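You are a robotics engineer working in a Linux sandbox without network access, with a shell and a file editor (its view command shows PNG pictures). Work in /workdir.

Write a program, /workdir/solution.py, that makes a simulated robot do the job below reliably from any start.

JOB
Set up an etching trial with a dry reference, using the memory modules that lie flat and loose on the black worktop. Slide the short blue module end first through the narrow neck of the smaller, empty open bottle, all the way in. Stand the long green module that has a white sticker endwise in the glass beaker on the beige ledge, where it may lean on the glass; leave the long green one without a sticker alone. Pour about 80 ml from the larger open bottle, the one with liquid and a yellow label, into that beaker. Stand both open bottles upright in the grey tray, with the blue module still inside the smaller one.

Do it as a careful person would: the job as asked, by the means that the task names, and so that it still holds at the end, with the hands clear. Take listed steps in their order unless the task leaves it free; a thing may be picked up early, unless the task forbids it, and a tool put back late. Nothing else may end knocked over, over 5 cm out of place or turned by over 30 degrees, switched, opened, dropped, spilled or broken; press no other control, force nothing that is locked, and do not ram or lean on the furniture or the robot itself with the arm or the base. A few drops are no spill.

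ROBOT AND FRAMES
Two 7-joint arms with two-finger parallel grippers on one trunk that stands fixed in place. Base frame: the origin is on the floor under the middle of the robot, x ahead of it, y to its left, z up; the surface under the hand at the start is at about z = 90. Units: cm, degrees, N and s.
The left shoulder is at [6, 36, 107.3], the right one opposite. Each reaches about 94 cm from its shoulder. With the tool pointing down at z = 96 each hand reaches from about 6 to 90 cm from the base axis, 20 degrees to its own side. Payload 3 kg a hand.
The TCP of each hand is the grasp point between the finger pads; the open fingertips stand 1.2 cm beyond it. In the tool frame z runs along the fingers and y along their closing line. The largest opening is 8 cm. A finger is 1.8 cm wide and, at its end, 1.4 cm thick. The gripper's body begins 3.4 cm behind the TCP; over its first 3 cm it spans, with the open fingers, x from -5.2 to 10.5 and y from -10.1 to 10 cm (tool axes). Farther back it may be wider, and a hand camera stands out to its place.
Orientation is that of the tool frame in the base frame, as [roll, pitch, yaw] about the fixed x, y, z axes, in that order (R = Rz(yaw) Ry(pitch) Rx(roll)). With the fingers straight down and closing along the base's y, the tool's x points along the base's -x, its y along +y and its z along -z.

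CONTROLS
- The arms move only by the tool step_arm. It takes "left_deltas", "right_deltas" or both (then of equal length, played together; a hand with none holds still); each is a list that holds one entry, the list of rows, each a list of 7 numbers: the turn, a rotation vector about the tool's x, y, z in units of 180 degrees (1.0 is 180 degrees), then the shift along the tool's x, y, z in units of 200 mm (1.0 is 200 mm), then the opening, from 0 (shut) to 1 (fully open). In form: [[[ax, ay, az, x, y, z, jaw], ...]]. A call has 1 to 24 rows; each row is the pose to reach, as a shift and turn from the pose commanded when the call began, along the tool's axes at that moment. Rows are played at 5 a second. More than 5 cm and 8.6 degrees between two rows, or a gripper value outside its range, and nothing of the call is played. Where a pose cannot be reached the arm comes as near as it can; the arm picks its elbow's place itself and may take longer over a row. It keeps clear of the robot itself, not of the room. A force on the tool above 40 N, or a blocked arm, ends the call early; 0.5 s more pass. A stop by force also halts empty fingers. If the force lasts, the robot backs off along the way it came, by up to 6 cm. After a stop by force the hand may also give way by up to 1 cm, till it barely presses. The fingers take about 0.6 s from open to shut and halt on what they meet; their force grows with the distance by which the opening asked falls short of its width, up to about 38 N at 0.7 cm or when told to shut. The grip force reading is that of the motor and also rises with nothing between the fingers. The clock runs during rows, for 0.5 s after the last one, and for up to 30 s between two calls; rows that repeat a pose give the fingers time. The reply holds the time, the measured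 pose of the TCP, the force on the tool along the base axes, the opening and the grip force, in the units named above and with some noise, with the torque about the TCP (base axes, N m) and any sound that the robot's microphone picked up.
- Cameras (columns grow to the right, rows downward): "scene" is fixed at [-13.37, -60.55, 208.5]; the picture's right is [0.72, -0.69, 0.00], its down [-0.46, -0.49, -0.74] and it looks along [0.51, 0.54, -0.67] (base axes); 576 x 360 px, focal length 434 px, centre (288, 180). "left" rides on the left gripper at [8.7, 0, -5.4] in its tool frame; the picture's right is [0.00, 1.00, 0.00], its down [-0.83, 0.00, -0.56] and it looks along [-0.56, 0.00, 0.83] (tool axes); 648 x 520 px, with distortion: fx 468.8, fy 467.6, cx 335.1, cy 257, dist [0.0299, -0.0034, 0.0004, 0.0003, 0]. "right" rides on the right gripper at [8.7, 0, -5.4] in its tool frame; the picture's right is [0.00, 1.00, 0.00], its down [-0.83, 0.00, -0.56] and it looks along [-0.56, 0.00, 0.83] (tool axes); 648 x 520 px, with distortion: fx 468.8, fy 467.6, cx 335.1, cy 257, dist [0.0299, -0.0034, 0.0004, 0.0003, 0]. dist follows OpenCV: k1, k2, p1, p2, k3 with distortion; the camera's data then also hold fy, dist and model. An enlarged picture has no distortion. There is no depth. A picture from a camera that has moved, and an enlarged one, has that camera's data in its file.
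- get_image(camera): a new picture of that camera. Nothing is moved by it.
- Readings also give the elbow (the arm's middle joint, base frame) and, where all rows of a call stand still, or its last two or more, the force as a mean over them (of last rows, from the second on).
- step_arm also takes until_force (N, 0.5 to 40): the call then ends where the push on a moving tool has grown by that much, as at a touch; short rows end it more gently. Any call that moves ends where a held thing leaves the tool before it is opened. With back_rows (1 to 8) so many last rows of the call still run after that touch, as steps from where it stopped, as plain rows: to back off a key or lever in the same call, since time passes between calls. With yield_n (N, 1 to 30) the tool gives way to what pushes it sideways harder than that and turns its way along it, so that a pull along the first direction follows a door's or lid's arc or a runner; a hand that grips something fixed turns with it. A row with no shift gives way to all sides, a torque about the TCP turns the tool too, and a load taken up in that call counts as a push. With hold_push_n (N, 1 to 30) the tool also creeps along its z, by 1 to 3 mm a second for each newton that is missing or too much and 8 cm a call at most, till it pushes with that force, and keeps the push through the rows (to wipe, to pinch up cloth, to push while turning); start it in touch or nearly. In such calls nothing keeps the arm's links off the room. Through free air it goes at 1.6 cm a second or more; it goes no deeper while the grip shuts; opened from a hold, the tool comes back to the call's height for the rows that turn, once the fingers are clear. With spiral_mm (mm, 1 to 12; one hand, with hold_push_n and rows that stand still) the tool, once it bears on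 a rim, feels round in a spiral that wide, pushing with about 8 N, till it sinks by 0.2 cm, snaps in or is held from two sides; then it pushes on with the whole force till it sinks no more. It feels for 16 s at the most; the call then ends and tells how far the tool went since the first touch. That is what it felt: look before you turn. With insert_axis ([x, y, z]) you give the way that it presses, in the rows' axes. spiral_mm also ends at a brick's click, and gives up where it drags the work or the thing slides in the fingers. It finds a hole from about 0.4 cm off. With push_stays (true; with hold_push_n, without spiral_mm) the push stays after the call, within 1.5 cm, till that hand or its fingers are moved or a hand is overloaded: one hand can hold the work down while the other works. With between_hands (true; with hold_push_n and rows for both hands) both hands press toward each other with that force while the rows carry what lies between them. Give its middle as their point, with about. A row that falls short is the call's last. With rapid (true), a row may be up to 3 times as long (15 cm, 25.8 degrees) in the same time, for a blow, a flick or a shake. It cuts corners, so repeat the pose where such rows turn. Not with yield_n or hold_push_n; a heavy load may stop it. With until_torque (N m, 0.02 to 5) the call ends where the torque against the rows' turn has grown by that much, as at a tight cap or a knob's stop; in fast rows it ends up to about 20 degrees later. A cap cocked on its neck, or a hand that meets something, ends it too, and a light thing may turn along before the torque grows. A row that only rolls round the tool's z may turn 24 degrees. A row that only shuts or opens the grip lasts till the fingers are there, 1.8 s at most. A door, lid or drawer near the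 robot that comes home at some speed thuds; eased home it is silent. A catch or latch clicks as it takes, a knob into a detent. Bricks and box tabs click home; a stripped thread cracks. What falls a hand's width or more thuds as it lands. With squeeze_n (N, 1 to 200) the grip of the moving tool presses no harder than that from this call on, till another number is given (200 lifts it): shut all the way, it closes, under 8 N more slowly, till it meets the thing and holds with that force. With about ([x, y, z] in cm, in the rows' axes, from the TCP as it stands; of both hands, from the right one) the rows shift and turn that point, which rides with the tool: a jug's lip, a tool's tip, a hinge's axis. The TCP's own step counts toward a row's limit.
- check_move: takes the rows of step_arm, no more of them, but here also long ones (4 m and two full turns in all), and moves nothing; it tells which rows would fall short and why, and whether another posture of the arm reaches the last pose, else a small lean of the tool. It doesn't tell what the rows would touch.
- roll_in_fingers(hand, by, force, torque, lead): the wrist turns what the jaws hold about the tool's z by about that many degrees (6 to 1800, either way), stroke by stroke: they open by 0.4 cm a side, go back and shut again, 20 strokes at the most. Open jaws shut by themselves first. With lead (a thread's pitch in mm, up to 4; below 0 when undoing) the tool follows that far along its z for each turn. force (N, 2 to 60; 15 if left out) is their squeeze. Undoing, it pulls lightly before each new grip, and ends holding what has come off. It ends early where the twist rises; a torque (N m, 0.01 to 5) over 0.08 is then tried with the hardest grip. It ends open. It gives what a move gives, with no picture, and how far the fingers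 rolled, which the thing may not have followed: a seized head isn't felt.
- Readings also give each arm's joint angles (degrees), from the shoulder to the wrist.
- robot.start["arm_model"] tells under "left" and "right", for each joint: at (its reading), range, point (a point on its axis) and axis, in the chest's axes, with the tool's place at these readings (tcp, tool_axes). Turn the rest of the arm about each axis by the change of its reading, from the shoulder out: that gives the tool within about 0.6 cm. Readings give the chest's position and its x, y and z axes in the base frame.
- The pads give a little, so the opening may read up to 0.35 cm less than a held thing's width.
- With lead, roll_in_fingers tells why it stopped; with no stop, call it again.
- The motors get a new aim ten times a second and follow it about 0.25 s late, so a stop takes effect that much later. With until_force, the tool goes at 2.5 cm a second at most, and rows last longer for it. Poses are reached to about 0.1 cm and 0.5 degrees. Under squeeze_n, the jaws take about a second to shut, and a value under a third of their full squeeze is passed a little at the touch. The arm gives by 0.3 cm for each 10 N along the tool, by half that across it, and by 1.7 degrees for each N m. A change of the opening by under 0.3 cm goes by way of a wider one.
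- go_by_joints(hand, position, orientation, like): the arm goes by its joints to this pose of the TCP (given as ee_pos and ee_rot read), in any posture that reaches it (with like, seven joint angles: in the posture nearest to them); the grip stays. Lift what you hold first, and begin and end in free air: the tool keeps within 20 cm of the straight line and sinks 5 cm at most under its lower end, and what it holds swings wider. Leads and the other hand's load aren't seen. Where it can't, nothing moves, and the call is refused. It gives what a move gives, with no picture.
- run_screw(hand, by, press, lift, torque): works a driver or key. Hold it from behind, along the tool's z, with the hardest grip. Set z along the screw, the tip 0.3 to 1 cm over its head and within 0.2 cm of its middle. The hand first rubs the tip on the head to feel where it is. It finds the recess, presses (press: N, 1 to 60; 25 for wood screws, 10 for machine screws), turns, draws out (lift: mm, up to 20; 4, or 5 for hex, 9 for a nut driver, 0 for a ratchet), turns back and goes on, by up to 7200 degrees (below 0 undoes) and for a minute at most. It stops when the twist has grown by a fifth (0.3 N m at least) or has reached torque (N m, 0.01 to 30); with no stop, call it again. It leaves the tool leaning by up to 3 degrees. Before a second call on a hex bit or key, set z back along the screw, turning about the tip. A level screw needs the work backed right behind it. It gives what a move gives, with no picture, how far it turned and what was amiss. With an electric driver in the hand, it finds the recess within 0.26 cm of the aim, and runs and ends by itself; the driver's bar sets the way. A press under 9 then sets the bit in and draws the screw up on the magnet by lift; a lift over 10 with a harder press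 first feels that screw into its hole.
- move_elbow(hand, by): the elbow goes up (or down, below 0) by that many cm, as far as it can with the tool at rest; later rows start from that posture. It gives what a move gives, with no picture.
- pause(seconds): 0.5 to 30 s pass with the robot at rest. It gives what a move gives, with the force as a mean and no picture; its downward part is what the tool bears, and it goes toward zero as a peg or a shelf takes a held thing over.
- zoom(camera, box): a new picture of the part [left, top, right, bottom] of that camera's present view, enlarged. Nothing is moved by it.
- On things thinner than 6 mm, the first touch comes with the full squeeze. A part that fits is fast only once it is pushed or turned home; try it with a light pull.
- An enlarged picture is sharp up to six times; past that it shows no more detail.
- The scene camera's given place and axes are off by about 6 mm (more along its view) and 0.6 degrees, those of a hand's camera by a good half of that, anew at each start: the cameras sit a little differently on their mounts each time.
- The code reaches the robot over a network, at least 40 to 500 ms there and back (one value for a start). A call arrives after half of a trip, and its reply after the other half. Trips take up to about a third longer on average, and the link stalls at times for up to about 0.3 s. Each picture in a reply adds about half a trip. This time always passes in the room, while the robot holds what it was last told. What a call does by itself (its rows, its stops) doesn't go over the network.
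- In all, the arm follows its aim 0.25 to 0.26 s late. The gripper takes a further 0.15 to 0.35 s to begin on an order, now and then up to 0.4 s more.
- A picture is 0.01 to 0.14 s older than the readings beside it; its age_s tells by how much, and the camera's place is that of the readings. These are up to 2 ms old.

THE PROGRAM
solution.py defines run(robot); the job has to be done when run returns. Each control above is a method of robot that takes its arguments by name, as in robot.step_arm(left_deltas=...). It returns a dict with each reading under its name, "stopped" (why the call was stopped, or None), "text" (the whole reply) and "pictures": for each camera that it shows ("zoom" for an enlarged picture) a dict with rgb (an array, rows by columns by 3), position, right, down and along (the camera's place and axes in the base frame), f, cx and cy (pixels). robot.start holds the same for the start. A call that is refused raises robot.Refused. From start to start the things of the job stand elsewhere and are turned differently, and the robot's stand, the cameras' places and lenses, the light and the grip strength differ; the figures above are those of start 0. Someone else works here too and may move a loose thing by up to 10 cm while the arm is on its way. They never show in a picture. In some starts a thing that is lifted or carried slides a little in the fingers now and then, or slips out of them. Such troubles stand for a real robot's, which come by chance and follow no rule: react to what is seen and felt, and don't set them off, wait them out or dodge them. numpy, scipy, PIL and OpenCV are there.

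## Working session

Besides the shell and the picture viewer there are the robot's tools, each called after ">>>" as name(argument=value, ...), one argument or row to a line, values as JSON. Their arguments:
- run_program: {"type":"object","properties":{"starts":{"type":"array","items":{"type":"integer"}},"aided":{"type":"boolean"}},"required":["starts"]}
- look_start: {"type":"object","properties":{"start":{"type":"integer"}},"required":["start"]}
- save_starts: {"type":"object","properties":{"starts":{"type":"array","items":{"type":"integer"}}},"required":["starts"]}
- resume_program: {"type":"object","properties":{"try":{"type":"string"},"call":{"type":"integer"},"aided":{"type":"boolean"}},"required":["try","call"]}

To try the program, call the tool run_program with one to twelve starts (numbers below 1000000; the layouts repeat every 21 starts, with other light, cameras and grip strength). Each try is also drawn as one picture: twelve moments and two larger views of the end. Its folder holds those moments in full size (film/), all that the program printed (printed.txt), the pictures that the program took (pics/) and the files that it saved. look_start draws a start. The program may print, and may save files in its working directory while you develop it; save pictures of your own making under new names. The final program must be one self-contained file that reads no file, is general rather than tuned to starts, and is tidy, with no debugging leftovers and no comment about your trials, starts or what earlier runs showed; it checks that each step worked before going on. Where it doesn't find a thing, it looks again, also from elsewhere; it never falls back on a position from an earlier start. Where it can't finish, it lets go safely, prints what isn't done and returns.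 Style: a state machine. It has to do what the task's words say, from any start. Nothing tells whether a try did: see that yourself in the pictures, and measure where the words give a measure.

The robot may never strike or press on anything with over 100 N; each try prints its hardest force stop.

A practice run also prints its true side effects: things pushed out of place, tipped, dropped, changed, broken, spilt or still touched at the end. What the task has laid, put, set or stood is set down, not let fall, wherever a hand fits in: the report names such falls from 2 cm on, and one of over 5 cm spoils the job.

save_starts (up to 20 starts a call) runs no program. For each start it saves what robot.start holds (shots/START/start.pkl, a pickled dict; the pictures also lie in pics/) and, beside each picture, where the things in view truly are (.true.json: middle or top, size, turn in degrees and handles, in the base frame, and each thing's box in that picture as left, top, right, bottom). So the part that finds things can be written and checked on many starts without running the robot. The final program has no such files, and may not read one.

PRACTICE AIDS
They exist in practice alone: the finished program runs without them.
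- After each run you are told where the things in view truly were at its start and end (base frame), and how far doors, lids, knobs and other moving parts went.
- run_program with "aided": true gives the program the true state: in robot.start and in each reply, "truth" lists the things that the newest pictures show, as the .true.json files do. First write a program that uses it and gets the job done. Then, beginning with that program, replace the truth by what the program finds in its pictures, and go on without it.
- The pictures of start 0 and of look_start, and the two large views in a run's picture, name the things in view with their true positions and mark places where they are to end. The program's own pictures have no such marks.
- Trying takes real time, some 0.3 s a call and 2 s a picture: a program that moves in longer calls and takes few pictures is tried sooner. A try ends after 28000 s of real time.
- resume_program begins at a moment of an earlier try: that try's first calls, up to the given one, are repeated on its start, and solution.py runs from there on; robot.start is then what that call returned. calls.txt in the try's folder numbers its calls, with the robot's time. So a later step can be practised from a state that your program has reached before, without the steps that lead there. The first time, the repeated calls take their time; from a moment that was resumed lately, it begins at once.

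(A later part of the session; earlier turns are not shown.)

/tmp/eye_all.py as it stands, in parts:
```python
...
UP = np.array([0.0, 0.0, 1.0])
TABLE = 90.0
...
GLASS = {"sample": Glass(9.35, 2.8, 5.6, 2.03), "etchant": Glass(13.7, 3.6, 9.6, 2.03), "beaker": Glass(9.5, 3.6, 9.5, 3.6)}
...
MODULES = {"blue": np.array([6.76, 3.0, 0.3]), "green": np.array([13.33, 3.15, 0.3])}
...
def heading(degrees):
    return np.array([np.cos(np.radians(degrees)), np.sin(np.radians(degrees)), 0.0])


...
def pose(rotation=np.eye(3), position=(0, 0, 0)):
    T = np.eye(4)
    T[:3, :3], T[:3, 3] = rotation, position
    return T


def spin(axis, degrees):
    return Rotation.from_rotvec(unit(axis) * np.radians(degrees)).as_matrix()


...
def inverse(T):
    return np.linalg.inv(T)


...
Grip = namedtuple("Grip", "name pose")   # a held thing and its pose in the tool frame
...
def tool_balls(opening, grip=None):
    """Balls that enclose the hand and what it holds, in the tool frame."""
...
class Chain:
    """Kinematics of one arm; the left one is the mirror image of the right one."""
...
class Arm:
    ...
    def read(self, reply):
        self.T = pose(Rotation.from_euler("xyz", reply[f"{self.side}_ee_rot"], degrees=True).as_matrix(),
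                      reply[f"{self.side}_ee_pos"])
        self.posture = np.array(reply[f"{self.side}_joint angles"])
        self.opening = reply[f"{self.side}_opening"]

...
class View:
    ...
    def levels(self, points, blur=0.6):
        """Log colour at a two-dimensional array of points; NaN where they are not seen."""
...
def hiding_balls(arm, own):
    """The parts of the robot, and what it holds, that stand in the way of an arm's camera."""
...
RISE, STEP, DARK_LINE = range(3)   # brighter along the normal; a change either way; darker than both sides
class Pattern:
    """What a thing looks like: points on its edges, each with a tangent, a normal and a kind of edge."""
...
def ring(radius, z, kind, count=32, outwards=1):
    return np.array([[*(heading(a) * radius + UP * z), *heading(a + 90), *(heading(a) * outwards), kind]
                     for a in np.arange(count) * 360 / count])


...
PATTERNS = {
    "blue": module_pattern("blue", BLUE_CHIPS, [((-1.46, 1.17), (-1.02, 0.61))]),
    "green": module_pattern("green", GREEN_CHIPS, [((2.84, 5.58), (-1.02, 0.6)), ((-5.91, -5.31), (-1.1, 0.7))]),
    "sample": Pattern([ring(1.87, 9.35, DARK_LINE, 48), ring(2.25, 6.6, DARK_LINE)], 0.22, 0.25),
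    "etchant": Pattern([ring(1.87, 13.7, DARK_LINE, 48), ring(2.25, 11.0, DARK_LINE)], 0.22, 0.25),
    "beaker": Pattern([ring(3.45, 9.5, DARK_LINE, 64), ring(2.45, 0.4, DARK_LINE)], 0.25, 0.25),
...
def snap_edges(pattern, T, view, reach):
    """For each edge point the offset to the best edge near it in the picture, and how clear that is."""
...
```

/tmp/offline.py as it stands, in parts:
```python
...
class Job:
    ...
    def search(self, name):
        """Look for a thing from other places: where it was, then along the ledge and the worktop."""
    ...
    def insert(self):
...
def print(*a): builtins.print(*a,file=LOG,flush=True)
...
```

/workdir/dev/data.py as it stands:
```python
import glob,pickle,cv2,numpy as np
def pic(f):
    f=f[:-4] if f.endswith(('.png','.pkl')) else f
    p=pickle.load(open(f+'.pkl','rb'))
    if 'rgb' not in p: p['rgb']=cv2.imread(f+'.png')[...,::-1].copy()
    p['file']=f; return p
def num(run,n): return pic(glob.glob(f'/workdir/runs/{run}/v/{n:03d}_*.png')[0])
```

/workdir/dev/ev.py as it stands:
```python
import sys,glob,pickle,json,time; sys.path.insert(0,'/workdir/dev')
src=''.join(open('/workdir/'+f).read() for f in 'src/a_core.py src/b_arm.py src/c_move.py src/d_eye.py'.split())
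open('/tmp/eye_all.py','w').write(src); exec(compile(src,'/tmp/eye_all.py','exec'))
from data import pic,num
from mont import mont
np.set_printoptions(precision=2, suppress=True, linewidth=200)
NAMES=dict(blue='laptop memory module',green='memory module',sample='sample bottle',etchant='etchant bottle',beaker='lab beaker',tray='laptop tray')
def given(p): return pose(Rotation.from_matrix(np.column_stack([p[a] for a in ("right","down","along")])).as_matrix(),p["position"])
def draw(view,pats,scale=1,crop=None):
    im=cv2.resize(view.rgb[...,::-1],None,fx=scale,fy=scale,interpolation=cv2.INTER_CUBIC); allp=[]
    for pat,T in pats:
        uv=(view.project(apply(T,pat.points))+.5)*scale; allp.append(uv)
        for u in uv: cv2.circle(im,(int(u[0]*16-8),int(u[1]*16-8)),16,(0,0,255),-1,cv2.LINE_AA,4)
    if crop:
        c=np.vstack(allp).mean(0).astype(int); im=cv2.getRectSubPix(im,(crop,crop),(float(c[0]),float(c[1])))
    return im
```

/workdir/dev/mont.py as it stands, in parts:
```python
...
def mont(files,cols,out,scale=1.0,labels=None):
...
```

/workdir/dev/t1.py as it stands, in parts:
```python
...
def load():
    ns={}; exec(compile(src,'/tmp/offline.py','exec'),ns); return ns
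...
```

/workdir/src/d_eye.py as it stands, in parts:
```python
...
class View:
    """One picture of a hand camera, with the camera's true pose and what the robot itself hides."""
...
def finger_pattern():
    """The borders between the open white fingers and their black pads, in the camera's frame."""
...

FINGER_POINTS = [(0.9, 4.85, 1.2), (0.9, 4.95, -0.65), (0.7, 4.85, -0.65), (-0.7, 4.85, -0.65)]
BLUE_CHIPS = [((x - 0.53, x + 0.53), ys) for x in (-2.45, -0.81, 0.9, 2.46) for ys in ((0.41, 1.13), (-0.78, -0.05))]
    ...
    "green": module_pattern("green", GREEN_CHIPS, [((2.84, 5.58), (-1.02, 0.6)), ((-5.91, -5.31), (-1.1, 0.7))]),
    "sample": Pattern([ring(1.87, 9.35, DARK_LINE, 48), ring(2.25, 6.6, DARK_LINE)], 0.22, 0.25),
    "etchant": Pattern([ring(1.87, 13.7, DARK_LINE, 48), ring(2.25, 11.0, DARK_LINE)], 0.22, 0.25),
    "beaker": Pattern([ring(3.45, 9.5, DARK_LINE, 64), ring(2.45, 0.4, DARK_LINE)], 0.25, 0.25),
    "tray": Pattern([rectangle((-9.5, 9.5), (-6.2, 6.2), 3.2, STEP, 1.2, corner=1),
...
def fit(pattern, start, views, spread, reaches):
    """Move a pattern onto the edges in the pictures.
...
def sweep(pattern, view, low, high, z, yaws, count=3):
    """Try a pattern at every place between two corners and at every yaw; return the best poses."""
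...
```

```bash
cd /workdir; python - <<'EOF'
s=open('src/d_eye.py').read()
s=s.replace("FINGER_POINTS = [(0.9, 4.85, 1.2), (0.9, 4.95, -0.65), (0.7, 4.85, -0.65), (-0.7, 4.85, -0.65)]","FINGER_POINTS = [(0.9, 4.925, 0.98), (0.9, 4.952, -0.62), (0.7, 4.795, -0.62), (-0.5, 4.795, -0.62)]")
open('src/d_eye.py','w').write(s)
EOF
cat > /tmp/g.py <<'EOF'
import sys; sys.path.insert(0,'dev')
from ev import *
P=finger_pattern(); out=[]; E=[]
for s in list(range(24))+[42]:
    st=pickle.load(open(f'shots/{s}/start.pkl','rb'))
    for side in ('left','right'):
        v=View(st['pictures'][side],np.eye(4))
        ms=[fit(P,pose(position=(0,0,z)),[v],[.3,.3,.5,.35,.35,.35],(.7,.4,.2,.1,.06)) for z in (-.6,0,.6)]
        m=max(ms,key=lambda m:m.score); E.append(m.pose[:3,3])
        if m.score<.83 or min(x.score for x in ms)<.5: print(s,side,[round(x.score,2) for x in ms],m.pose[:3,3])
        if m.score<.8: out.append(draw(v,[(P,m.pose)],2)[700:])
print(np.mean(E,0),np.std(E,0))
mont(out[:4],1,'viz/a.png')
EOF
python /tmp/g.py
```

```text
1 left [np.float64(0.97), np.float64(0.97), np.float64(0.47)] [ 0.04  0.21 -0.4 ]
2 right [np.float64(0.97), np.float64(0.97), np.float64(0.37)] [-0.23  0.11 -0.61]
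5 left [np.float64(0.98), np.float64(0.98), np.float64(0.42)] [ 0.06 -0.22 -0.54]
10 left [np.float64(0.49), np.float64(0.98), np.float64(0.98)] [0.16 0.27 0.64]
10 right [np.float64(0.98), np.float64(0.98), np.float64(0.44)] [ 0.16  0.29 -0.45]
11 right [np.float64(0.97), np.float64(0.97), np.float64(0.41)] [-0.05  0.13 -0.23]
14 left [np.float64(0.95), np.float64(0.4), np.float64(0.45)] [-0.05  0.24 -0.72]
15 right [np.float64(0.95), np.float64(0.95), np.float64(0.4)] [-0.17  0.12 -0.48]
20 right [np.float64(0.97), np.float64(0.34), np.float64(0.34)] [ 0.14  0.21 -1.02]
21 right [np.float64(0.95), np.float64(0.95), np.float64(0.41)] [-0.03 -0.03 -0.71]
23 left [np.float64(0.97), np.float64(0.97), np.float64(0.38)] [-0.15  0.32 -0.56]
[-0.    0.03  0.  ] [0.17 0.2  0.42]Traceback (most recent call last):
  File "/tmp/g.py", line 13, in <module>
    mont(out[:4],1,'viz/a.png')
    ~~~~^^^^^^^^^^^^^^^^^^^^^^^
  File "/workdir/dev/mont.py", line 4, in mont
    h=max(i.shape[0] for i in ims); w=max(i.shape[1] for i in ims)
ValueError: max() iterable argument is empty
```

View /workdir/viz/a.png

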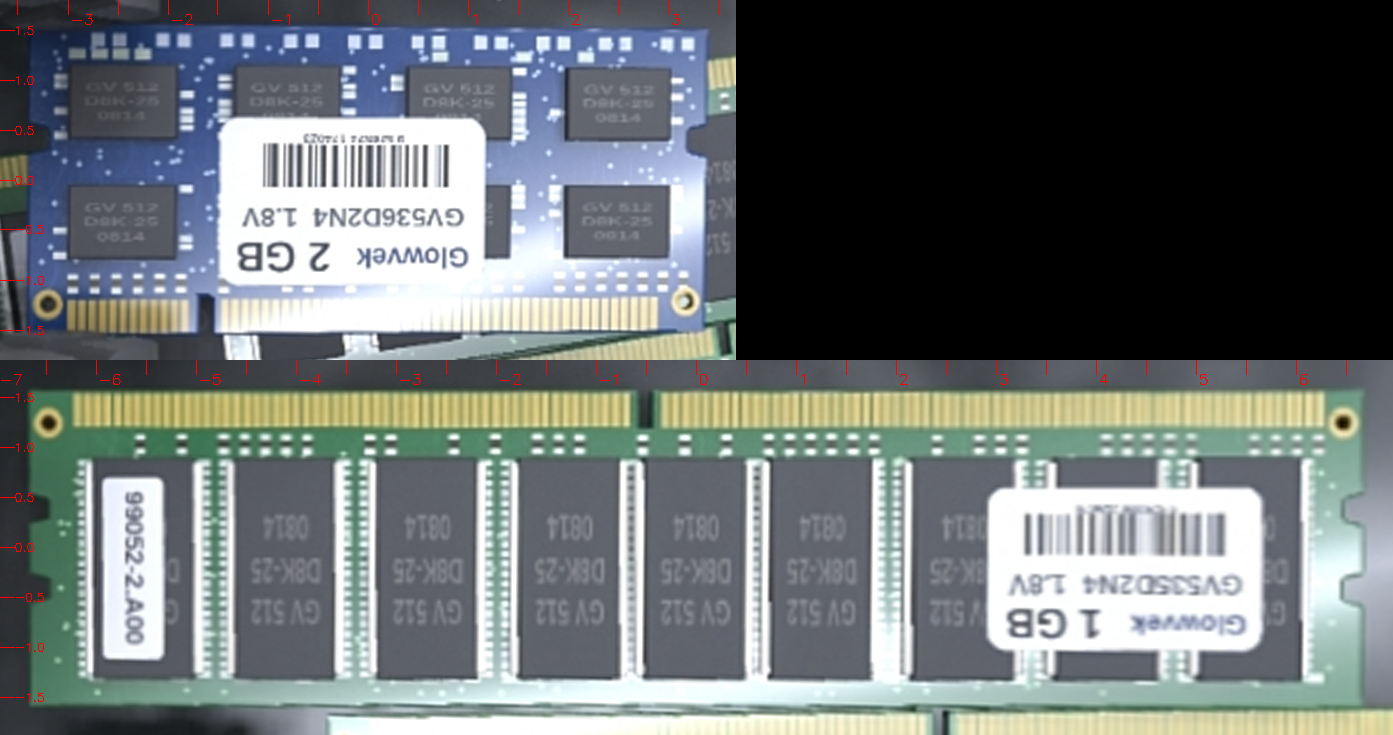

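```bash
cd /workdir; cat >> dev/ev.py <<'EOF'
import re,os
_cal={}
def mount_error(p):
    run=re.search(r'runs/([^/]+)',p['file']).group(1); side=side_of(p); key=(run.split('_')[1],side)
    if key not in _cal:
        if 'mount' in p and np.abs(p['mount']-np.eye(4)).max()>0: return p['mount']
        n=key[0][5:]; f=f'/workdir/shots/{n}/start.pkl'
        v=View(pickle.load(open(f,'rb'))['pictures'][side],np.eye(4)); P=finger_pattern()
        m=max((fit(P,pose(position=(0,0,z)),[v],[.3,.3,.5,.35,.35,.35],(.7,.4,.2,.1,.06)) for z in (-1,-.5,0,.5,1)),key=lambda m:m.score)
        _cal[key]=inverse(m.pose)
    return _cal[key]
def side_of(p): return p.get('side') or min(p['T'],key=lambda s:np.linalg.norm(p['T'][s][:3,3]-p['position']))
_start=pickle.load(open('/workdir/shots/0/start.pkl','rb'))
class FA:
    def __init__(s,p,side):
        s.T=p['T'][side]; s.opening=p['opening'] if side==side_of(p) else 8; s.chain=Chain(_start,side); s.side=side
        s.posture=p['q'][side] if 'q' in p else np.array([0,0,0,10,0,0,0.]); g=p.get('grips',{}).get(side); s.grip=g and Grip(*g)
    def balls(s): return tool_balls(s.opening,s.grip)
def arm_of(p):
    side=side_of(p); a=FA(p,side); a.other=FA(p,'left' if side=='right' else 'right'); return a
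def view(p,own=True): return View(p,given(p)@mount_error(p),hiding_balls(arm_of(p),own))
def true_pose(p,name):
    t=p['truth'][NAMES[name]]; c=np.array(t['centre'],float)
    if name in GLASS:
        b=heading(t['yaw'])*0
        if name=='beaker': c=c-heading(t['yaw'])*(-0.13)*0
        return pose(position=[c[0],c[1],t['foot_top_z'][0]])
    if name=='tray': return pose(spin(UP,t['yaw']),[c[0],c[1],TABLE])
    return pose(spin(UP,t['yaw']+(180 if name=='green' else 0)),c)
def true_corner(p): return np.array(p['truth']['column stand']['centre'][:2])-[98.9,21.9]+[63.2,-43.5]
EOF
cat > /tmp/g.py <<'EOF'
import sys; sys.path.insert(0,'dev')
from ev import *
def ringfit(v,c,r,z,w):
    best=None
    for rr in np.arange(r-.25,r+.26,.025):
        m=fit(Pattern([ring(rr,z,DARK_LINE,64)],w,.6),c,[v],[.3,.3,0,0,0,0],(.3,.15,.08))
        off,cl=snap_edges(Pattern([ring(rr,z,DARK_LINE,64)],w,.6),m.pose,v,.12); ok=np.nan_to_num(cl)>.3
        if best is None or m.score>best[0]: best=(m.score,rr+np.median(off[ok]) if ok.any() else 0,(m.pose-c)[:2,3])
    return '%.2f r%.2f %s'%best
ps=[pic(f) for f in sorted(glob.glob('runs/011_start*/*_obl.pkl')+glob.glob('runs/011_start*/*_top.pkl'))]
ims=[]
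for p in ps+[num('013_start0',n) for n in (40,42,44,108,110,159,161)]:
    f=p['file'].split('/')[-1]; name=f.split('_')[0] if f[0]!='0' and f[0]!='1' else ('etchant' if f[:3] in('108','110') else 'sample')
    if 'start1' in p['file'] or 'start8' in p['file'] or 'start9' in p['file']: continue
    v=view(p); c=true_pose(p,name); rs={'sample':((1.87,9.35),(2.25,6.6)),'etchant':((1.87,13.7),(2.25,11)),'beaker':((3.45,9.5),(2.45,.4))}[name]
    print(p['file'][-22:],*[ringfit(v,c,r,z,.2) for r,z in rs],sep=' | ')
    if 'obl' in f or f[0] in '01': ims.append(draw(v,[(PATTERNS[name],c)],1.3,330))
mont(ims[:15],5,'viz/a.png')
EOF
python /tmp/g.py
```

```text
/011_start3/beaker_obl | 0.59 r3.41 [-0.17  0.12] | 0.34 r2.42 [-0.08  0.16]
/011_start3/beaker_top | 0.85 r3.34 [-0.21 -0.01] | 0.42 r2.42 [-0.16 -0.03]
011_start3/etchant_obl | 0.61 r1.91 [0.02 0.13] | 0.16 r2.02 [0.12 0.31]
011_start3/etchant_top | 0.55 r1.86 [0.01 0.05] | 0.53 r2.12 [-0.11  0.18]
/011_start4/beaker_obl | 0.60 r3.40 [ 0.2  -0.02] | 0.30 r2.47 [0.19 0.13]
/011_start4/beaker_top | 0.75 r3.32 [ 0.18 -0.11] | 0.42 r2.42 [ 0.12 -0.08]
011_start4/etchant_obl | 0.28 r1.92 [0.15 0.03] | 0.21 r1.99 [-0.11 -0.14]
011_start4/etchant_top | 0.49 r1.83 [0.08 0.02] | 0.46 r2.11 [ 0.18 -0.03]
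/011_start4/sample_obl | 0.59 r1.92 [ 0.   -0.07] | 0.37 r1.99 [ 0.11 -0.26]
/011_start4/sample_top | 0.49 r1.88 [ 0.02 -0.02] | 0.46 r2.17 [-0.13  0.03]
/011_start6/beaker_obl | 0.69 r3.40 [0.21 0.  ] | 0.31 r2.42 [0.28 0.05]
/011_start6/beaker_top | 0.86 r3.32 [0.16 0.  ] | 0.41 r2.42 [0.16 0.04]
011_start6/etchant_obl | 0.69 r1.89 [0.07 0.14] | 0.15 r2.32 [ 0.05 -0.18]
011_start6/etchant_top | 0.54 r1.83 [0.03 0.08] | 0.51 r2.10 [0.2  0.02]
/011_start7/beaker_obl | 0.65 r3.40 [ 0.2  -0.15] | 0.31 r2.42 [ 0.22 -0.22]
/011_start7/beaker_top | 0.64 r3.30 [ 0.24 -0.08] | 0.52 r2.42 [ 0.18 -0.08]
011_start7/etchant_obl | 0.46 r1.89 [-0.01  0.01] | 0.10 r2.41 [-0.15 -0.3 ]
011_start7/etchant_top | 0.75 r1.77 [-0.07 -0.04] | 0.65 r2.02 [ 0.   -0.11]
_start0/v/040_insert_r | 0.32 r1.89 [0.04 0.17] | 0.06 r1.95 [-0.01  0.08]
_start0/v/042_insert_r | 0.34 r1.91 [0.02 0.1 ] | 0.16 r2.07 [-0.21 -0.02]
_start0/v/044_insert_r | 0.37 r1.89 [0.02 0.11] | 0.28 r2.06 [0.   0.31]
t0/v/108_pick_bottle_l | 0.70 r1.89 [ 0.06 -0.06] | 0.34 r2.02 [-0.05 -0.17]
t0/v/110_pick_bottle_l | 0.83 r1.87 [ 0.09 -0.05] | 0.82 r2.25 [0.37 0.51]
t0/v/159_pick_bottle_r | 0.69 r1.91 [0.07 0.  ] | 0.38 r2.22 [0.04 0.03]
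t0/v/161_pick_bottle_r | 0.44 r1.88 [0.09 0.  ] | 0.25 r2.34 [-0.09  0.02]
```

View /workdir/viz/a.png

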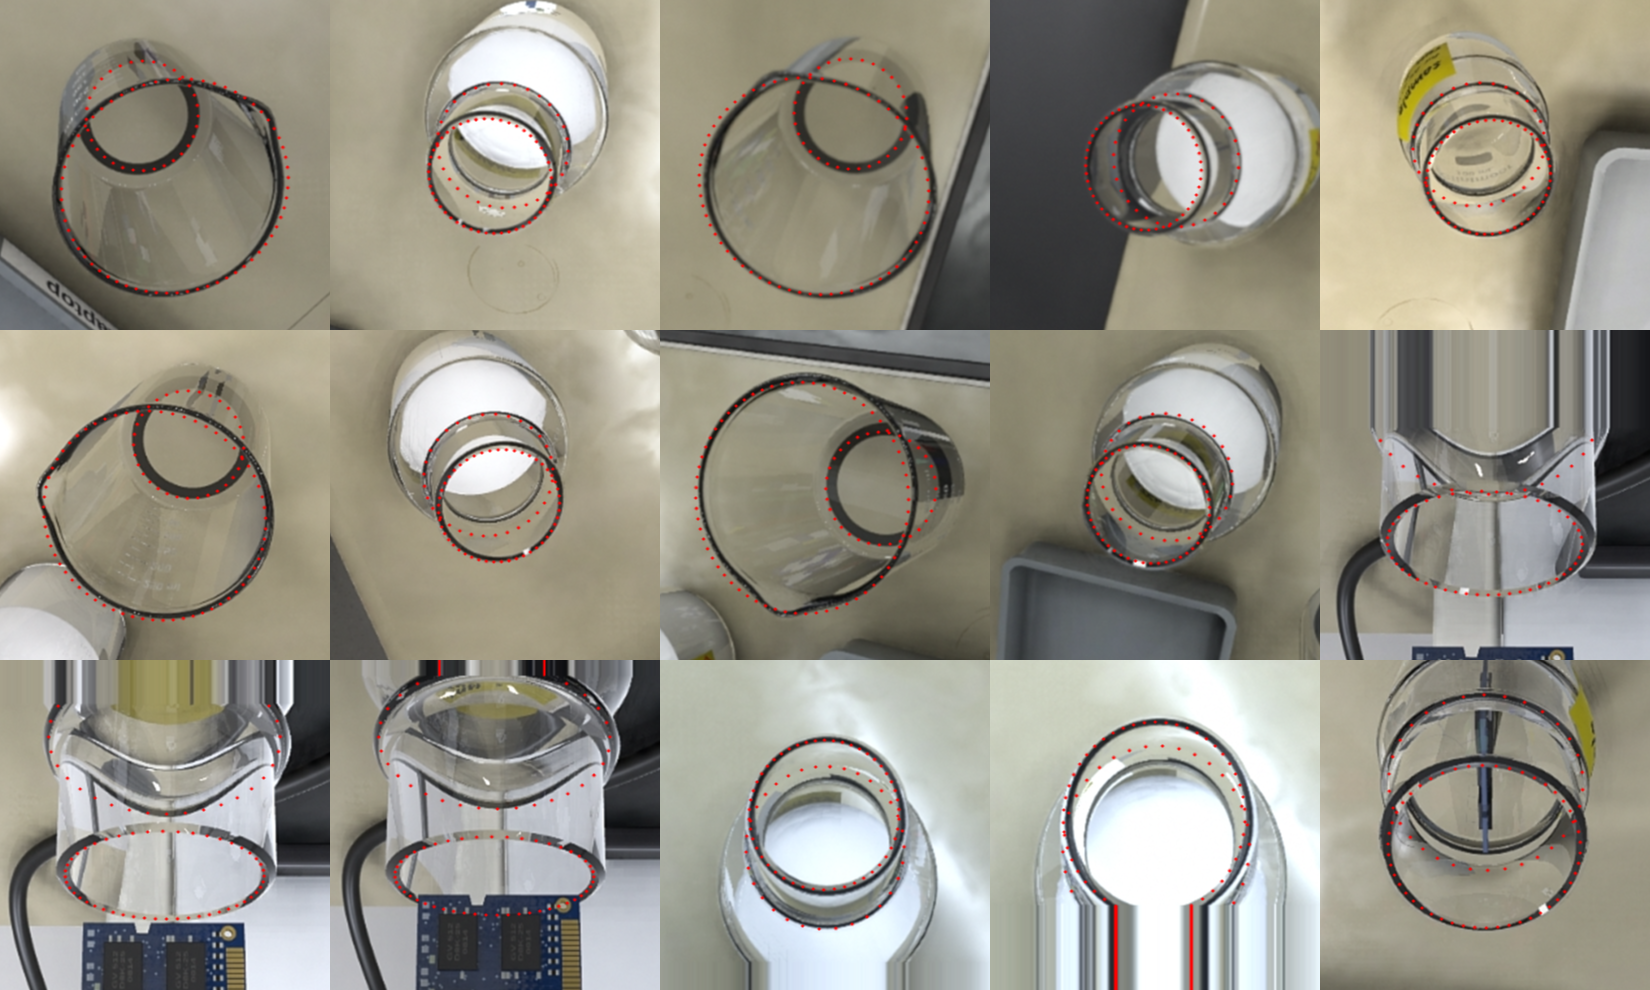

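```bash
cd /workdir; python - <<'EOF'
s=open('src/d_eye.py').read()
s=s.replace('[ring(1.87, 9.35, DARK_LINE, 48), ring(2.25, 6.6, DARK_LINE)]','[ring(1.9, 9.35, DARK_LINE, 48), ring(2.15, 6.6, DARK_LINE, 24)]')
s=s.replace('[ring(1.87, 13.7, DARK_LINE, 48), ring(2.25, 11.0, DARK_LINE)]','[ring(1.9, 13.7, DARK_LINE, 48), ring(2.15, 11.0, DARK_LINE, 24)]')
s=s.replace('[ring(3.45, 9.5, DARK_LINE, 64), ring(2.45, 0.4, DARK_LINE)]','[ring(3.38, 9.5, DARK_LINE, 64), ring(2.42, 0.4, DARK_LINE, 24)]')
open('src/d_eye.py','w').write(s)
EOF
cat > /tmp/g.py <<'EOF'
import sys; sys.path.insert(0,'dev')
from ev import *
sets=[[pic(f'runs/011_start{s}/sv_{h}') for h in 'LR'] for s in (1,3,4,6,7,8,9,10,12)]+[[num('013_start0',n) for n in ns] for ns in ((7,10),(15,18),(97,102),(153,155),(179,181))]
for ps in sets:
    vs=[view(p) for p in ps]; c=true_corner(ps[1]); line_=ps[0]['file'][9:18]
    for name in sys.argv[1:]:
        t=time.time(); P=PATTERNS[name]; tp=true_pose(ps[1],name); ms=[]
        lo,hi=(c+[-34,-8],c+[3,100]) if name not in MODULES else (c+[-32,0],c+[22,100])
        for v in vs:
            l,h=np.maximum(lo,v.position[:2]-42),np.minimum(hi,v.position[:2]+42)
            for T in sweep(P,v,l,h,TABLE+(.4 if name in MODULES else 0),[0] if name in GLASS else range(0,180 if name=='tray' else 360,3 if name!='blue' else 5)):
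                ms.append(fit(P,T,vs,[.5,.5,0,0,0,0 if name in GLASS else 3],(.35,.2,.12)))
        d=[np.linalg.norm((m.pose-tp)[:2,3]) for m in ms]
        good=max([(m.score,x) for m,x in zip(ms,d) if x<.8],default=(0,0)); bad=max([(m.score,x) for m,x in zip(ms,d) if x>=.8],default=(0,0))
        line_+=' | %s %.2f e%.2f bad %.2f d%4.1f %.1fs'%(name[:4],*good,*bad,time.time()-t)
    print(line_)
EOF
export OMP_NUM_THREADS=1; python /tmp/g.py sample etchant beaker > /tmp/o1 & python /tmp/g.py tray blue green > /tmp/o2; wait; cat /tmp/o1 /tmp/o2
```

```text
start1/sv | samp 0.66 e0.09 bad 0.67 d42.4 1.3s | etch 0.64 e0.09 bad 0.83 d13.1 1.2s | beak 0.95 e0.29 bad 0.23 d42.3 1.2s
start3/sv | samp 0.32 e0.13 bad 0.44 d47.6 1.1s | etch 0.53 e0.27 bad 0.58 d29.1 1.1s | beak 0.76 e0.18 bad 0.20 d23.0 1.1s
start4/sv | samp 0.45 e0.07 bad 0.45 d39.1 1.2s | etch 0.00 e0.00 bad 0.56 d21.0 1.2s | beak 0.49 e0.36 bad 0.30 d61.0 1.3s
start6/sv | samp 0.56 e0.04 bad 0.44 d 1.1 1.2s | etch 0.61 e0.13 bad 0.44 d 8.0 1.1s | beak 0.82 e0.15 bad 0.26 d10.1 1.5s
start7/sv | samp 0.45 e0.67 bad 0.51 d46.2 1.2s | etch 0.69 e0.16 bad 0.64 d11.2 1.1s | beak 0.64 e0.09 bad 0.21 d35.5 1.1s
start8/sv | samp 0.62 e0.20 bad 0.40 d59.0 1.0s | etch 0.59 e0.09 bad 0.46 d58.3 1.0s | beak 0.56 e0.43 bad 0.21 d22.6 1.3s
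start9/sv | samp 0.39 e0.28 bad 0.39 d12.9 1.2s | etch 0.40 e0.07 bad 0.56 d30.2 1.1s | beak 0.59 e0.58 bad 0.00 d 0.0 1.1s
start10/s | samp 0.30 e0.08 bad 0.45 d49.5 1.2s | etch 0.42 e0.24 bad 0.66 d14.5 1.1s | beak 0.79 e0.52 bad 0.21 d16.5 1.2s
start12/s | samp 0.64 e0.10 bad 0.56 d 0.9 1.3s | etch 0.69 e0.12 bad 0.56 d 9.5 1.2s | beak 0.73 e0.19 bad 0.33 d11.7 1.2s
runs/013_ | samp 0.29 e0.33 bad 0.42 d48.6 1.2s | etch 0.75 e0.27 bad 0.43 d48.3 1.1s | beak 0.00 e0.00 bad 0.32 d21.5 1.5s
runs/013_ | samp 0.39 e0.19 bad 0.42 d49.3 1.3s | etch 0.61 e0.23 bad 0.41 d48.3 1.1s | beak 0.58 e0.16 bad 0.28 d21.7 1.2s
runs/013_ | samp 0.46 e0.70 bad 0.42 d49.3 1.2s | etch 0.61 e0.32 bad 0.49 d48.2 1.3s | beak 0.51 e0.24 bad 0.27 d21.8 1.3s
runs/013_ | samp 0.46 e0.71 bad 0.27 d24.0 1.2s | etch 0.40 e0.29 bad 0.48 d21.6 1.1s | beak 0.50 e0.25 bad 0.15 d24.6 1.2s
runs/013_ | samp 0.38 e0.32 bad 0.40 d 1.0 1.3s | etch 0.41 e0.30 bad 0.41 d 7.9 1.2s | beak 0.50 e0.25 bad 0.22 d25.1 1.2s
start1/sv | tray 0.85 e0.44 bad 0.71 d 2.3 4.6s | blue 0.72 e0.31 bad 0.85 d29.0 6.3s | gree 0.70 e0.13 bad 0.63 d29.3 15.9s
start3/sv | tray 0.90 e0.46 bad 0.82 d 2.1 4.3s | blue 0.84 e0.12 bad 0.87 d33.3 6.7s | gree 0.75 e0.06 bad 0.61 d31.3 17.2s
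start4/sv | tray 0.89 e0.45 bad 0.83 d 2.0 3.7s | blue 0.77 e0.04 bad 0.71 d34.5 5.8s | gree 0.71 e0.05 bad 0.56 d27.6 15.0s
start6/sv | tray 0.91 e0.38 bad 0.86 d 0.9 3.8s | blue 0.00 e0.00 bad 0.55 d37.6 5.1s | gree 0.00 e0.00 bad 0.33 d 9.5 13.7s
start7/sv | tray 0.93 e0.26 bad 0.83 d 1.1 4.1s | blue 0.88 e0.27 bad 0.88 d28.3 6.6s | gree 0.73 e0.23 bad 0.67 d29.5 16.2s
start8/sv | tray 0.93 e0.48 bad 0.83 d 1.6 4.2s | blue 0.72 e0.28 bad 0.87 d30.2 6.3s | gree 0.70 e0.25 bad 0.64 d28.7 16.4s
start9/sv | tray 0.85 e0.29 bad 0.78 d 1.1 4.2s | blue 0.65 e0.15 bad 0.76 d27.6 6.1s | gree 0.66 e0.44 bad 0.60 d27.8 15.8s
start10/s | tray 0.88 e0.35 bad 0.79 d 1.6 3.6s | blue 0.72 e0.25 bad 0.89 d30.2 6.0s | gree 0.64 e0.24 bad 0.61 d29.0 14.9s
start12/s | tray 0.85 e0.51 bad 0.75 d 1.7 3.7s | blue 0.68 e0.20 bad 0.80 d27.4 6.4s | gree 0.69 e0.21 bad 0.67 d28.5 17.2s
runs/013_ | tray 1.00 e0.37 bad 0.69 d 1.8 4.2s | blue 0.92 e0.38 bad 0.48 d33.8 6.7s | gree 0.00 e0.00 bad 0.45 d26.8 16.8s
runs/013_ | tray 0.95 e0.49 bad 0.67 d 2.5 4.3s | blue 0.91 e0.31 bad 0.89 d29.1 6.7s | gree 0.77 e0.29 bad 0.71 d27.7 17.8s
runs/013_ | tray 0.99 e0.49 bad 0.71 d 2.4 4.6s | blue 0.00 e0.00 bad 0.88 d51.1 7.0s | gree 0.00 e0.00 bad 0.69 d26.0 16.9s
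runs/013_ | tray 0.96 e0.47 bad 0.64 d 4.0 4.5s | blue 0.00 e0.00 bad 0.89 d50.4 6.9s | gree 0.00 e0.00 bad 0.66 d27.9 17.0s
runs/013_ | tray 0.97 e0.50 bad 0.87 d 1.1 4.4s | blue 0.00 e0.00 bad 0.89 d58.9 6.8s | gree 0.00 e0.00 bad 0.68 d27.8 15.9s
```

```bash
cd /workdir; cat > /tmp/g.py <<'EOF'
import sys; sys.path.insert(0,'dev')
from ev import *
p=pic('runs/009_start0/side70'); print({k:v for k,v in p.items() if k not in('rgb','truth','T')}, p['rgb'].shape); print(inverse(p['T']['right'])@given(p))
def find_corner(views):
    step=.25
    xs,ys=np.arange(35,115,step),np.arange(-85,45,step)
    grid=np.dstack([*np.meshgrid(xs,ys,indexing='ij'),np.full((len(xs),len(ys)),TABLE)])
    ground=np.array([v.levels(grid,1.5)[...,0] for v in views])
    def darkening(levels,least):
        drop=np.clip((levels[:,:-8]-levels[:,8:])/.7,-1,1)
        clear=np.nansum(drop,(0,2))/np.maximum(np.isfinite(drop).sum((0,2)),least/step)
        top=np.flatnonzero(clear>.93*clear.max()); top=top[np.abs(top-clear.argmax())<10]
        return top.mean()+4,clear.max()
    i,a=darkening(ground,30)
    j,b=darkening(ground[:,int(i)+8:int(i)+72,:int(60/step)].transpose(0,2,1),8)
    return np.array([xs[0]+i*step,ys[0]+j*step]),a,b
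for s in list(range(24))+[42]:
    st=pickle.load(open(f'shots/{s}/start.pkl','rb')); vs=[]
    for side in ('left','right'):
        p=dict(st['pictures'][side],file=f'runs/x_start{s}/a',side=side); vs.append(View(p,given(p)@mount_error(p)))
    t=json.load(open(f'shots/{s}/pics/000_scene.true.json')); t=t['things'] if isinstance(t,dict) else t
    c=true_corner(dict(truth={x['name']:x for x in t})); e,a,b=find_corner(vs); print(s,e-c,'%.2f %.2f'%(a,b),end=' | ')
ims=[]
for s in (1,3,7,9):
    p=pic(f'runs/011_start{s}/tray'); v=view(p); ims.append(draw(v,[(PATTERNS['tray'],true_pose(p,'tray'))],2,700))
mont(ims,2,'viz/a.png')
EOF
python /tmp/g.py
```

```text
{'position': array([ 29.91,   5.49, 101.39]), 'right': array([-0.2 ,  0.58, -0.79]), 'down': array([0.24, 0.81, 0.54]), 'along': array([ 0.95, -0.08, -0.3 ]), 'f': 1170.2, 'cx': 324.2, 'cy': 259.8, 'age_s': 0.086, 'opening': 7.99, 'file': 'runs/009_start0/side70'} (520, 648, 3)
[[-0.   -0.83 -0.56  8.64]
 [ 1.   -0.   -0.   -0.01]
 [ 0.   -0.56  0.83 -5.34]
 [ 0.    0.    0.    1.  ]]
0 [0.3  0.38] 0.81 1.00 | 1 [0.17 0.25] 0.92 1.00 | 2 [0.17 0.62] 0.86 1.00 | 3 [0.17 0.62] 0.80 1.00 | 4 [-0.2  0.5] 0.98 1.00 | 5 [0.3  0.12] 0.96 1.00 | 6 [0.55 0.62] 0.85 1.00 | 7 [-0.2   0.62] 0.86 1.00 | 8 [0.17 0.5 ] 0.83 1.00 | 9 [0.05 0.62] 0.86 1.00 | 10 [0.3 0.5] 0.88 1.00 | 11 [0.3  0.25] 0.98 1.00 | 12 [0.05 0.62] 0.79 1.00 | 13 [0.3 0.5] 0.91 1.00 | 14 [0.3  0.25] 0.88 1.00 | 15 [0.55 0.62] 0.76 1.00 | 16 [0.3  0.25] 0.93 1.00 | 17 [0.42 0.25] 0.92 1.00 | 18 [0.05 0.62] 0.72 1.00 | 19 [-0.08  0.75] 0.87 1.00 | 20 [0.3  0.62] 0.85 1.00 | 21 [0.8  0.75] 0.78 1.00 | 22 [0.05 0.38] 0.95 1.00 | 23 [0.05 0.5 ] 0.80 1.00 | 42 [0.3  0.62] 0.75 1.00 | 
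```

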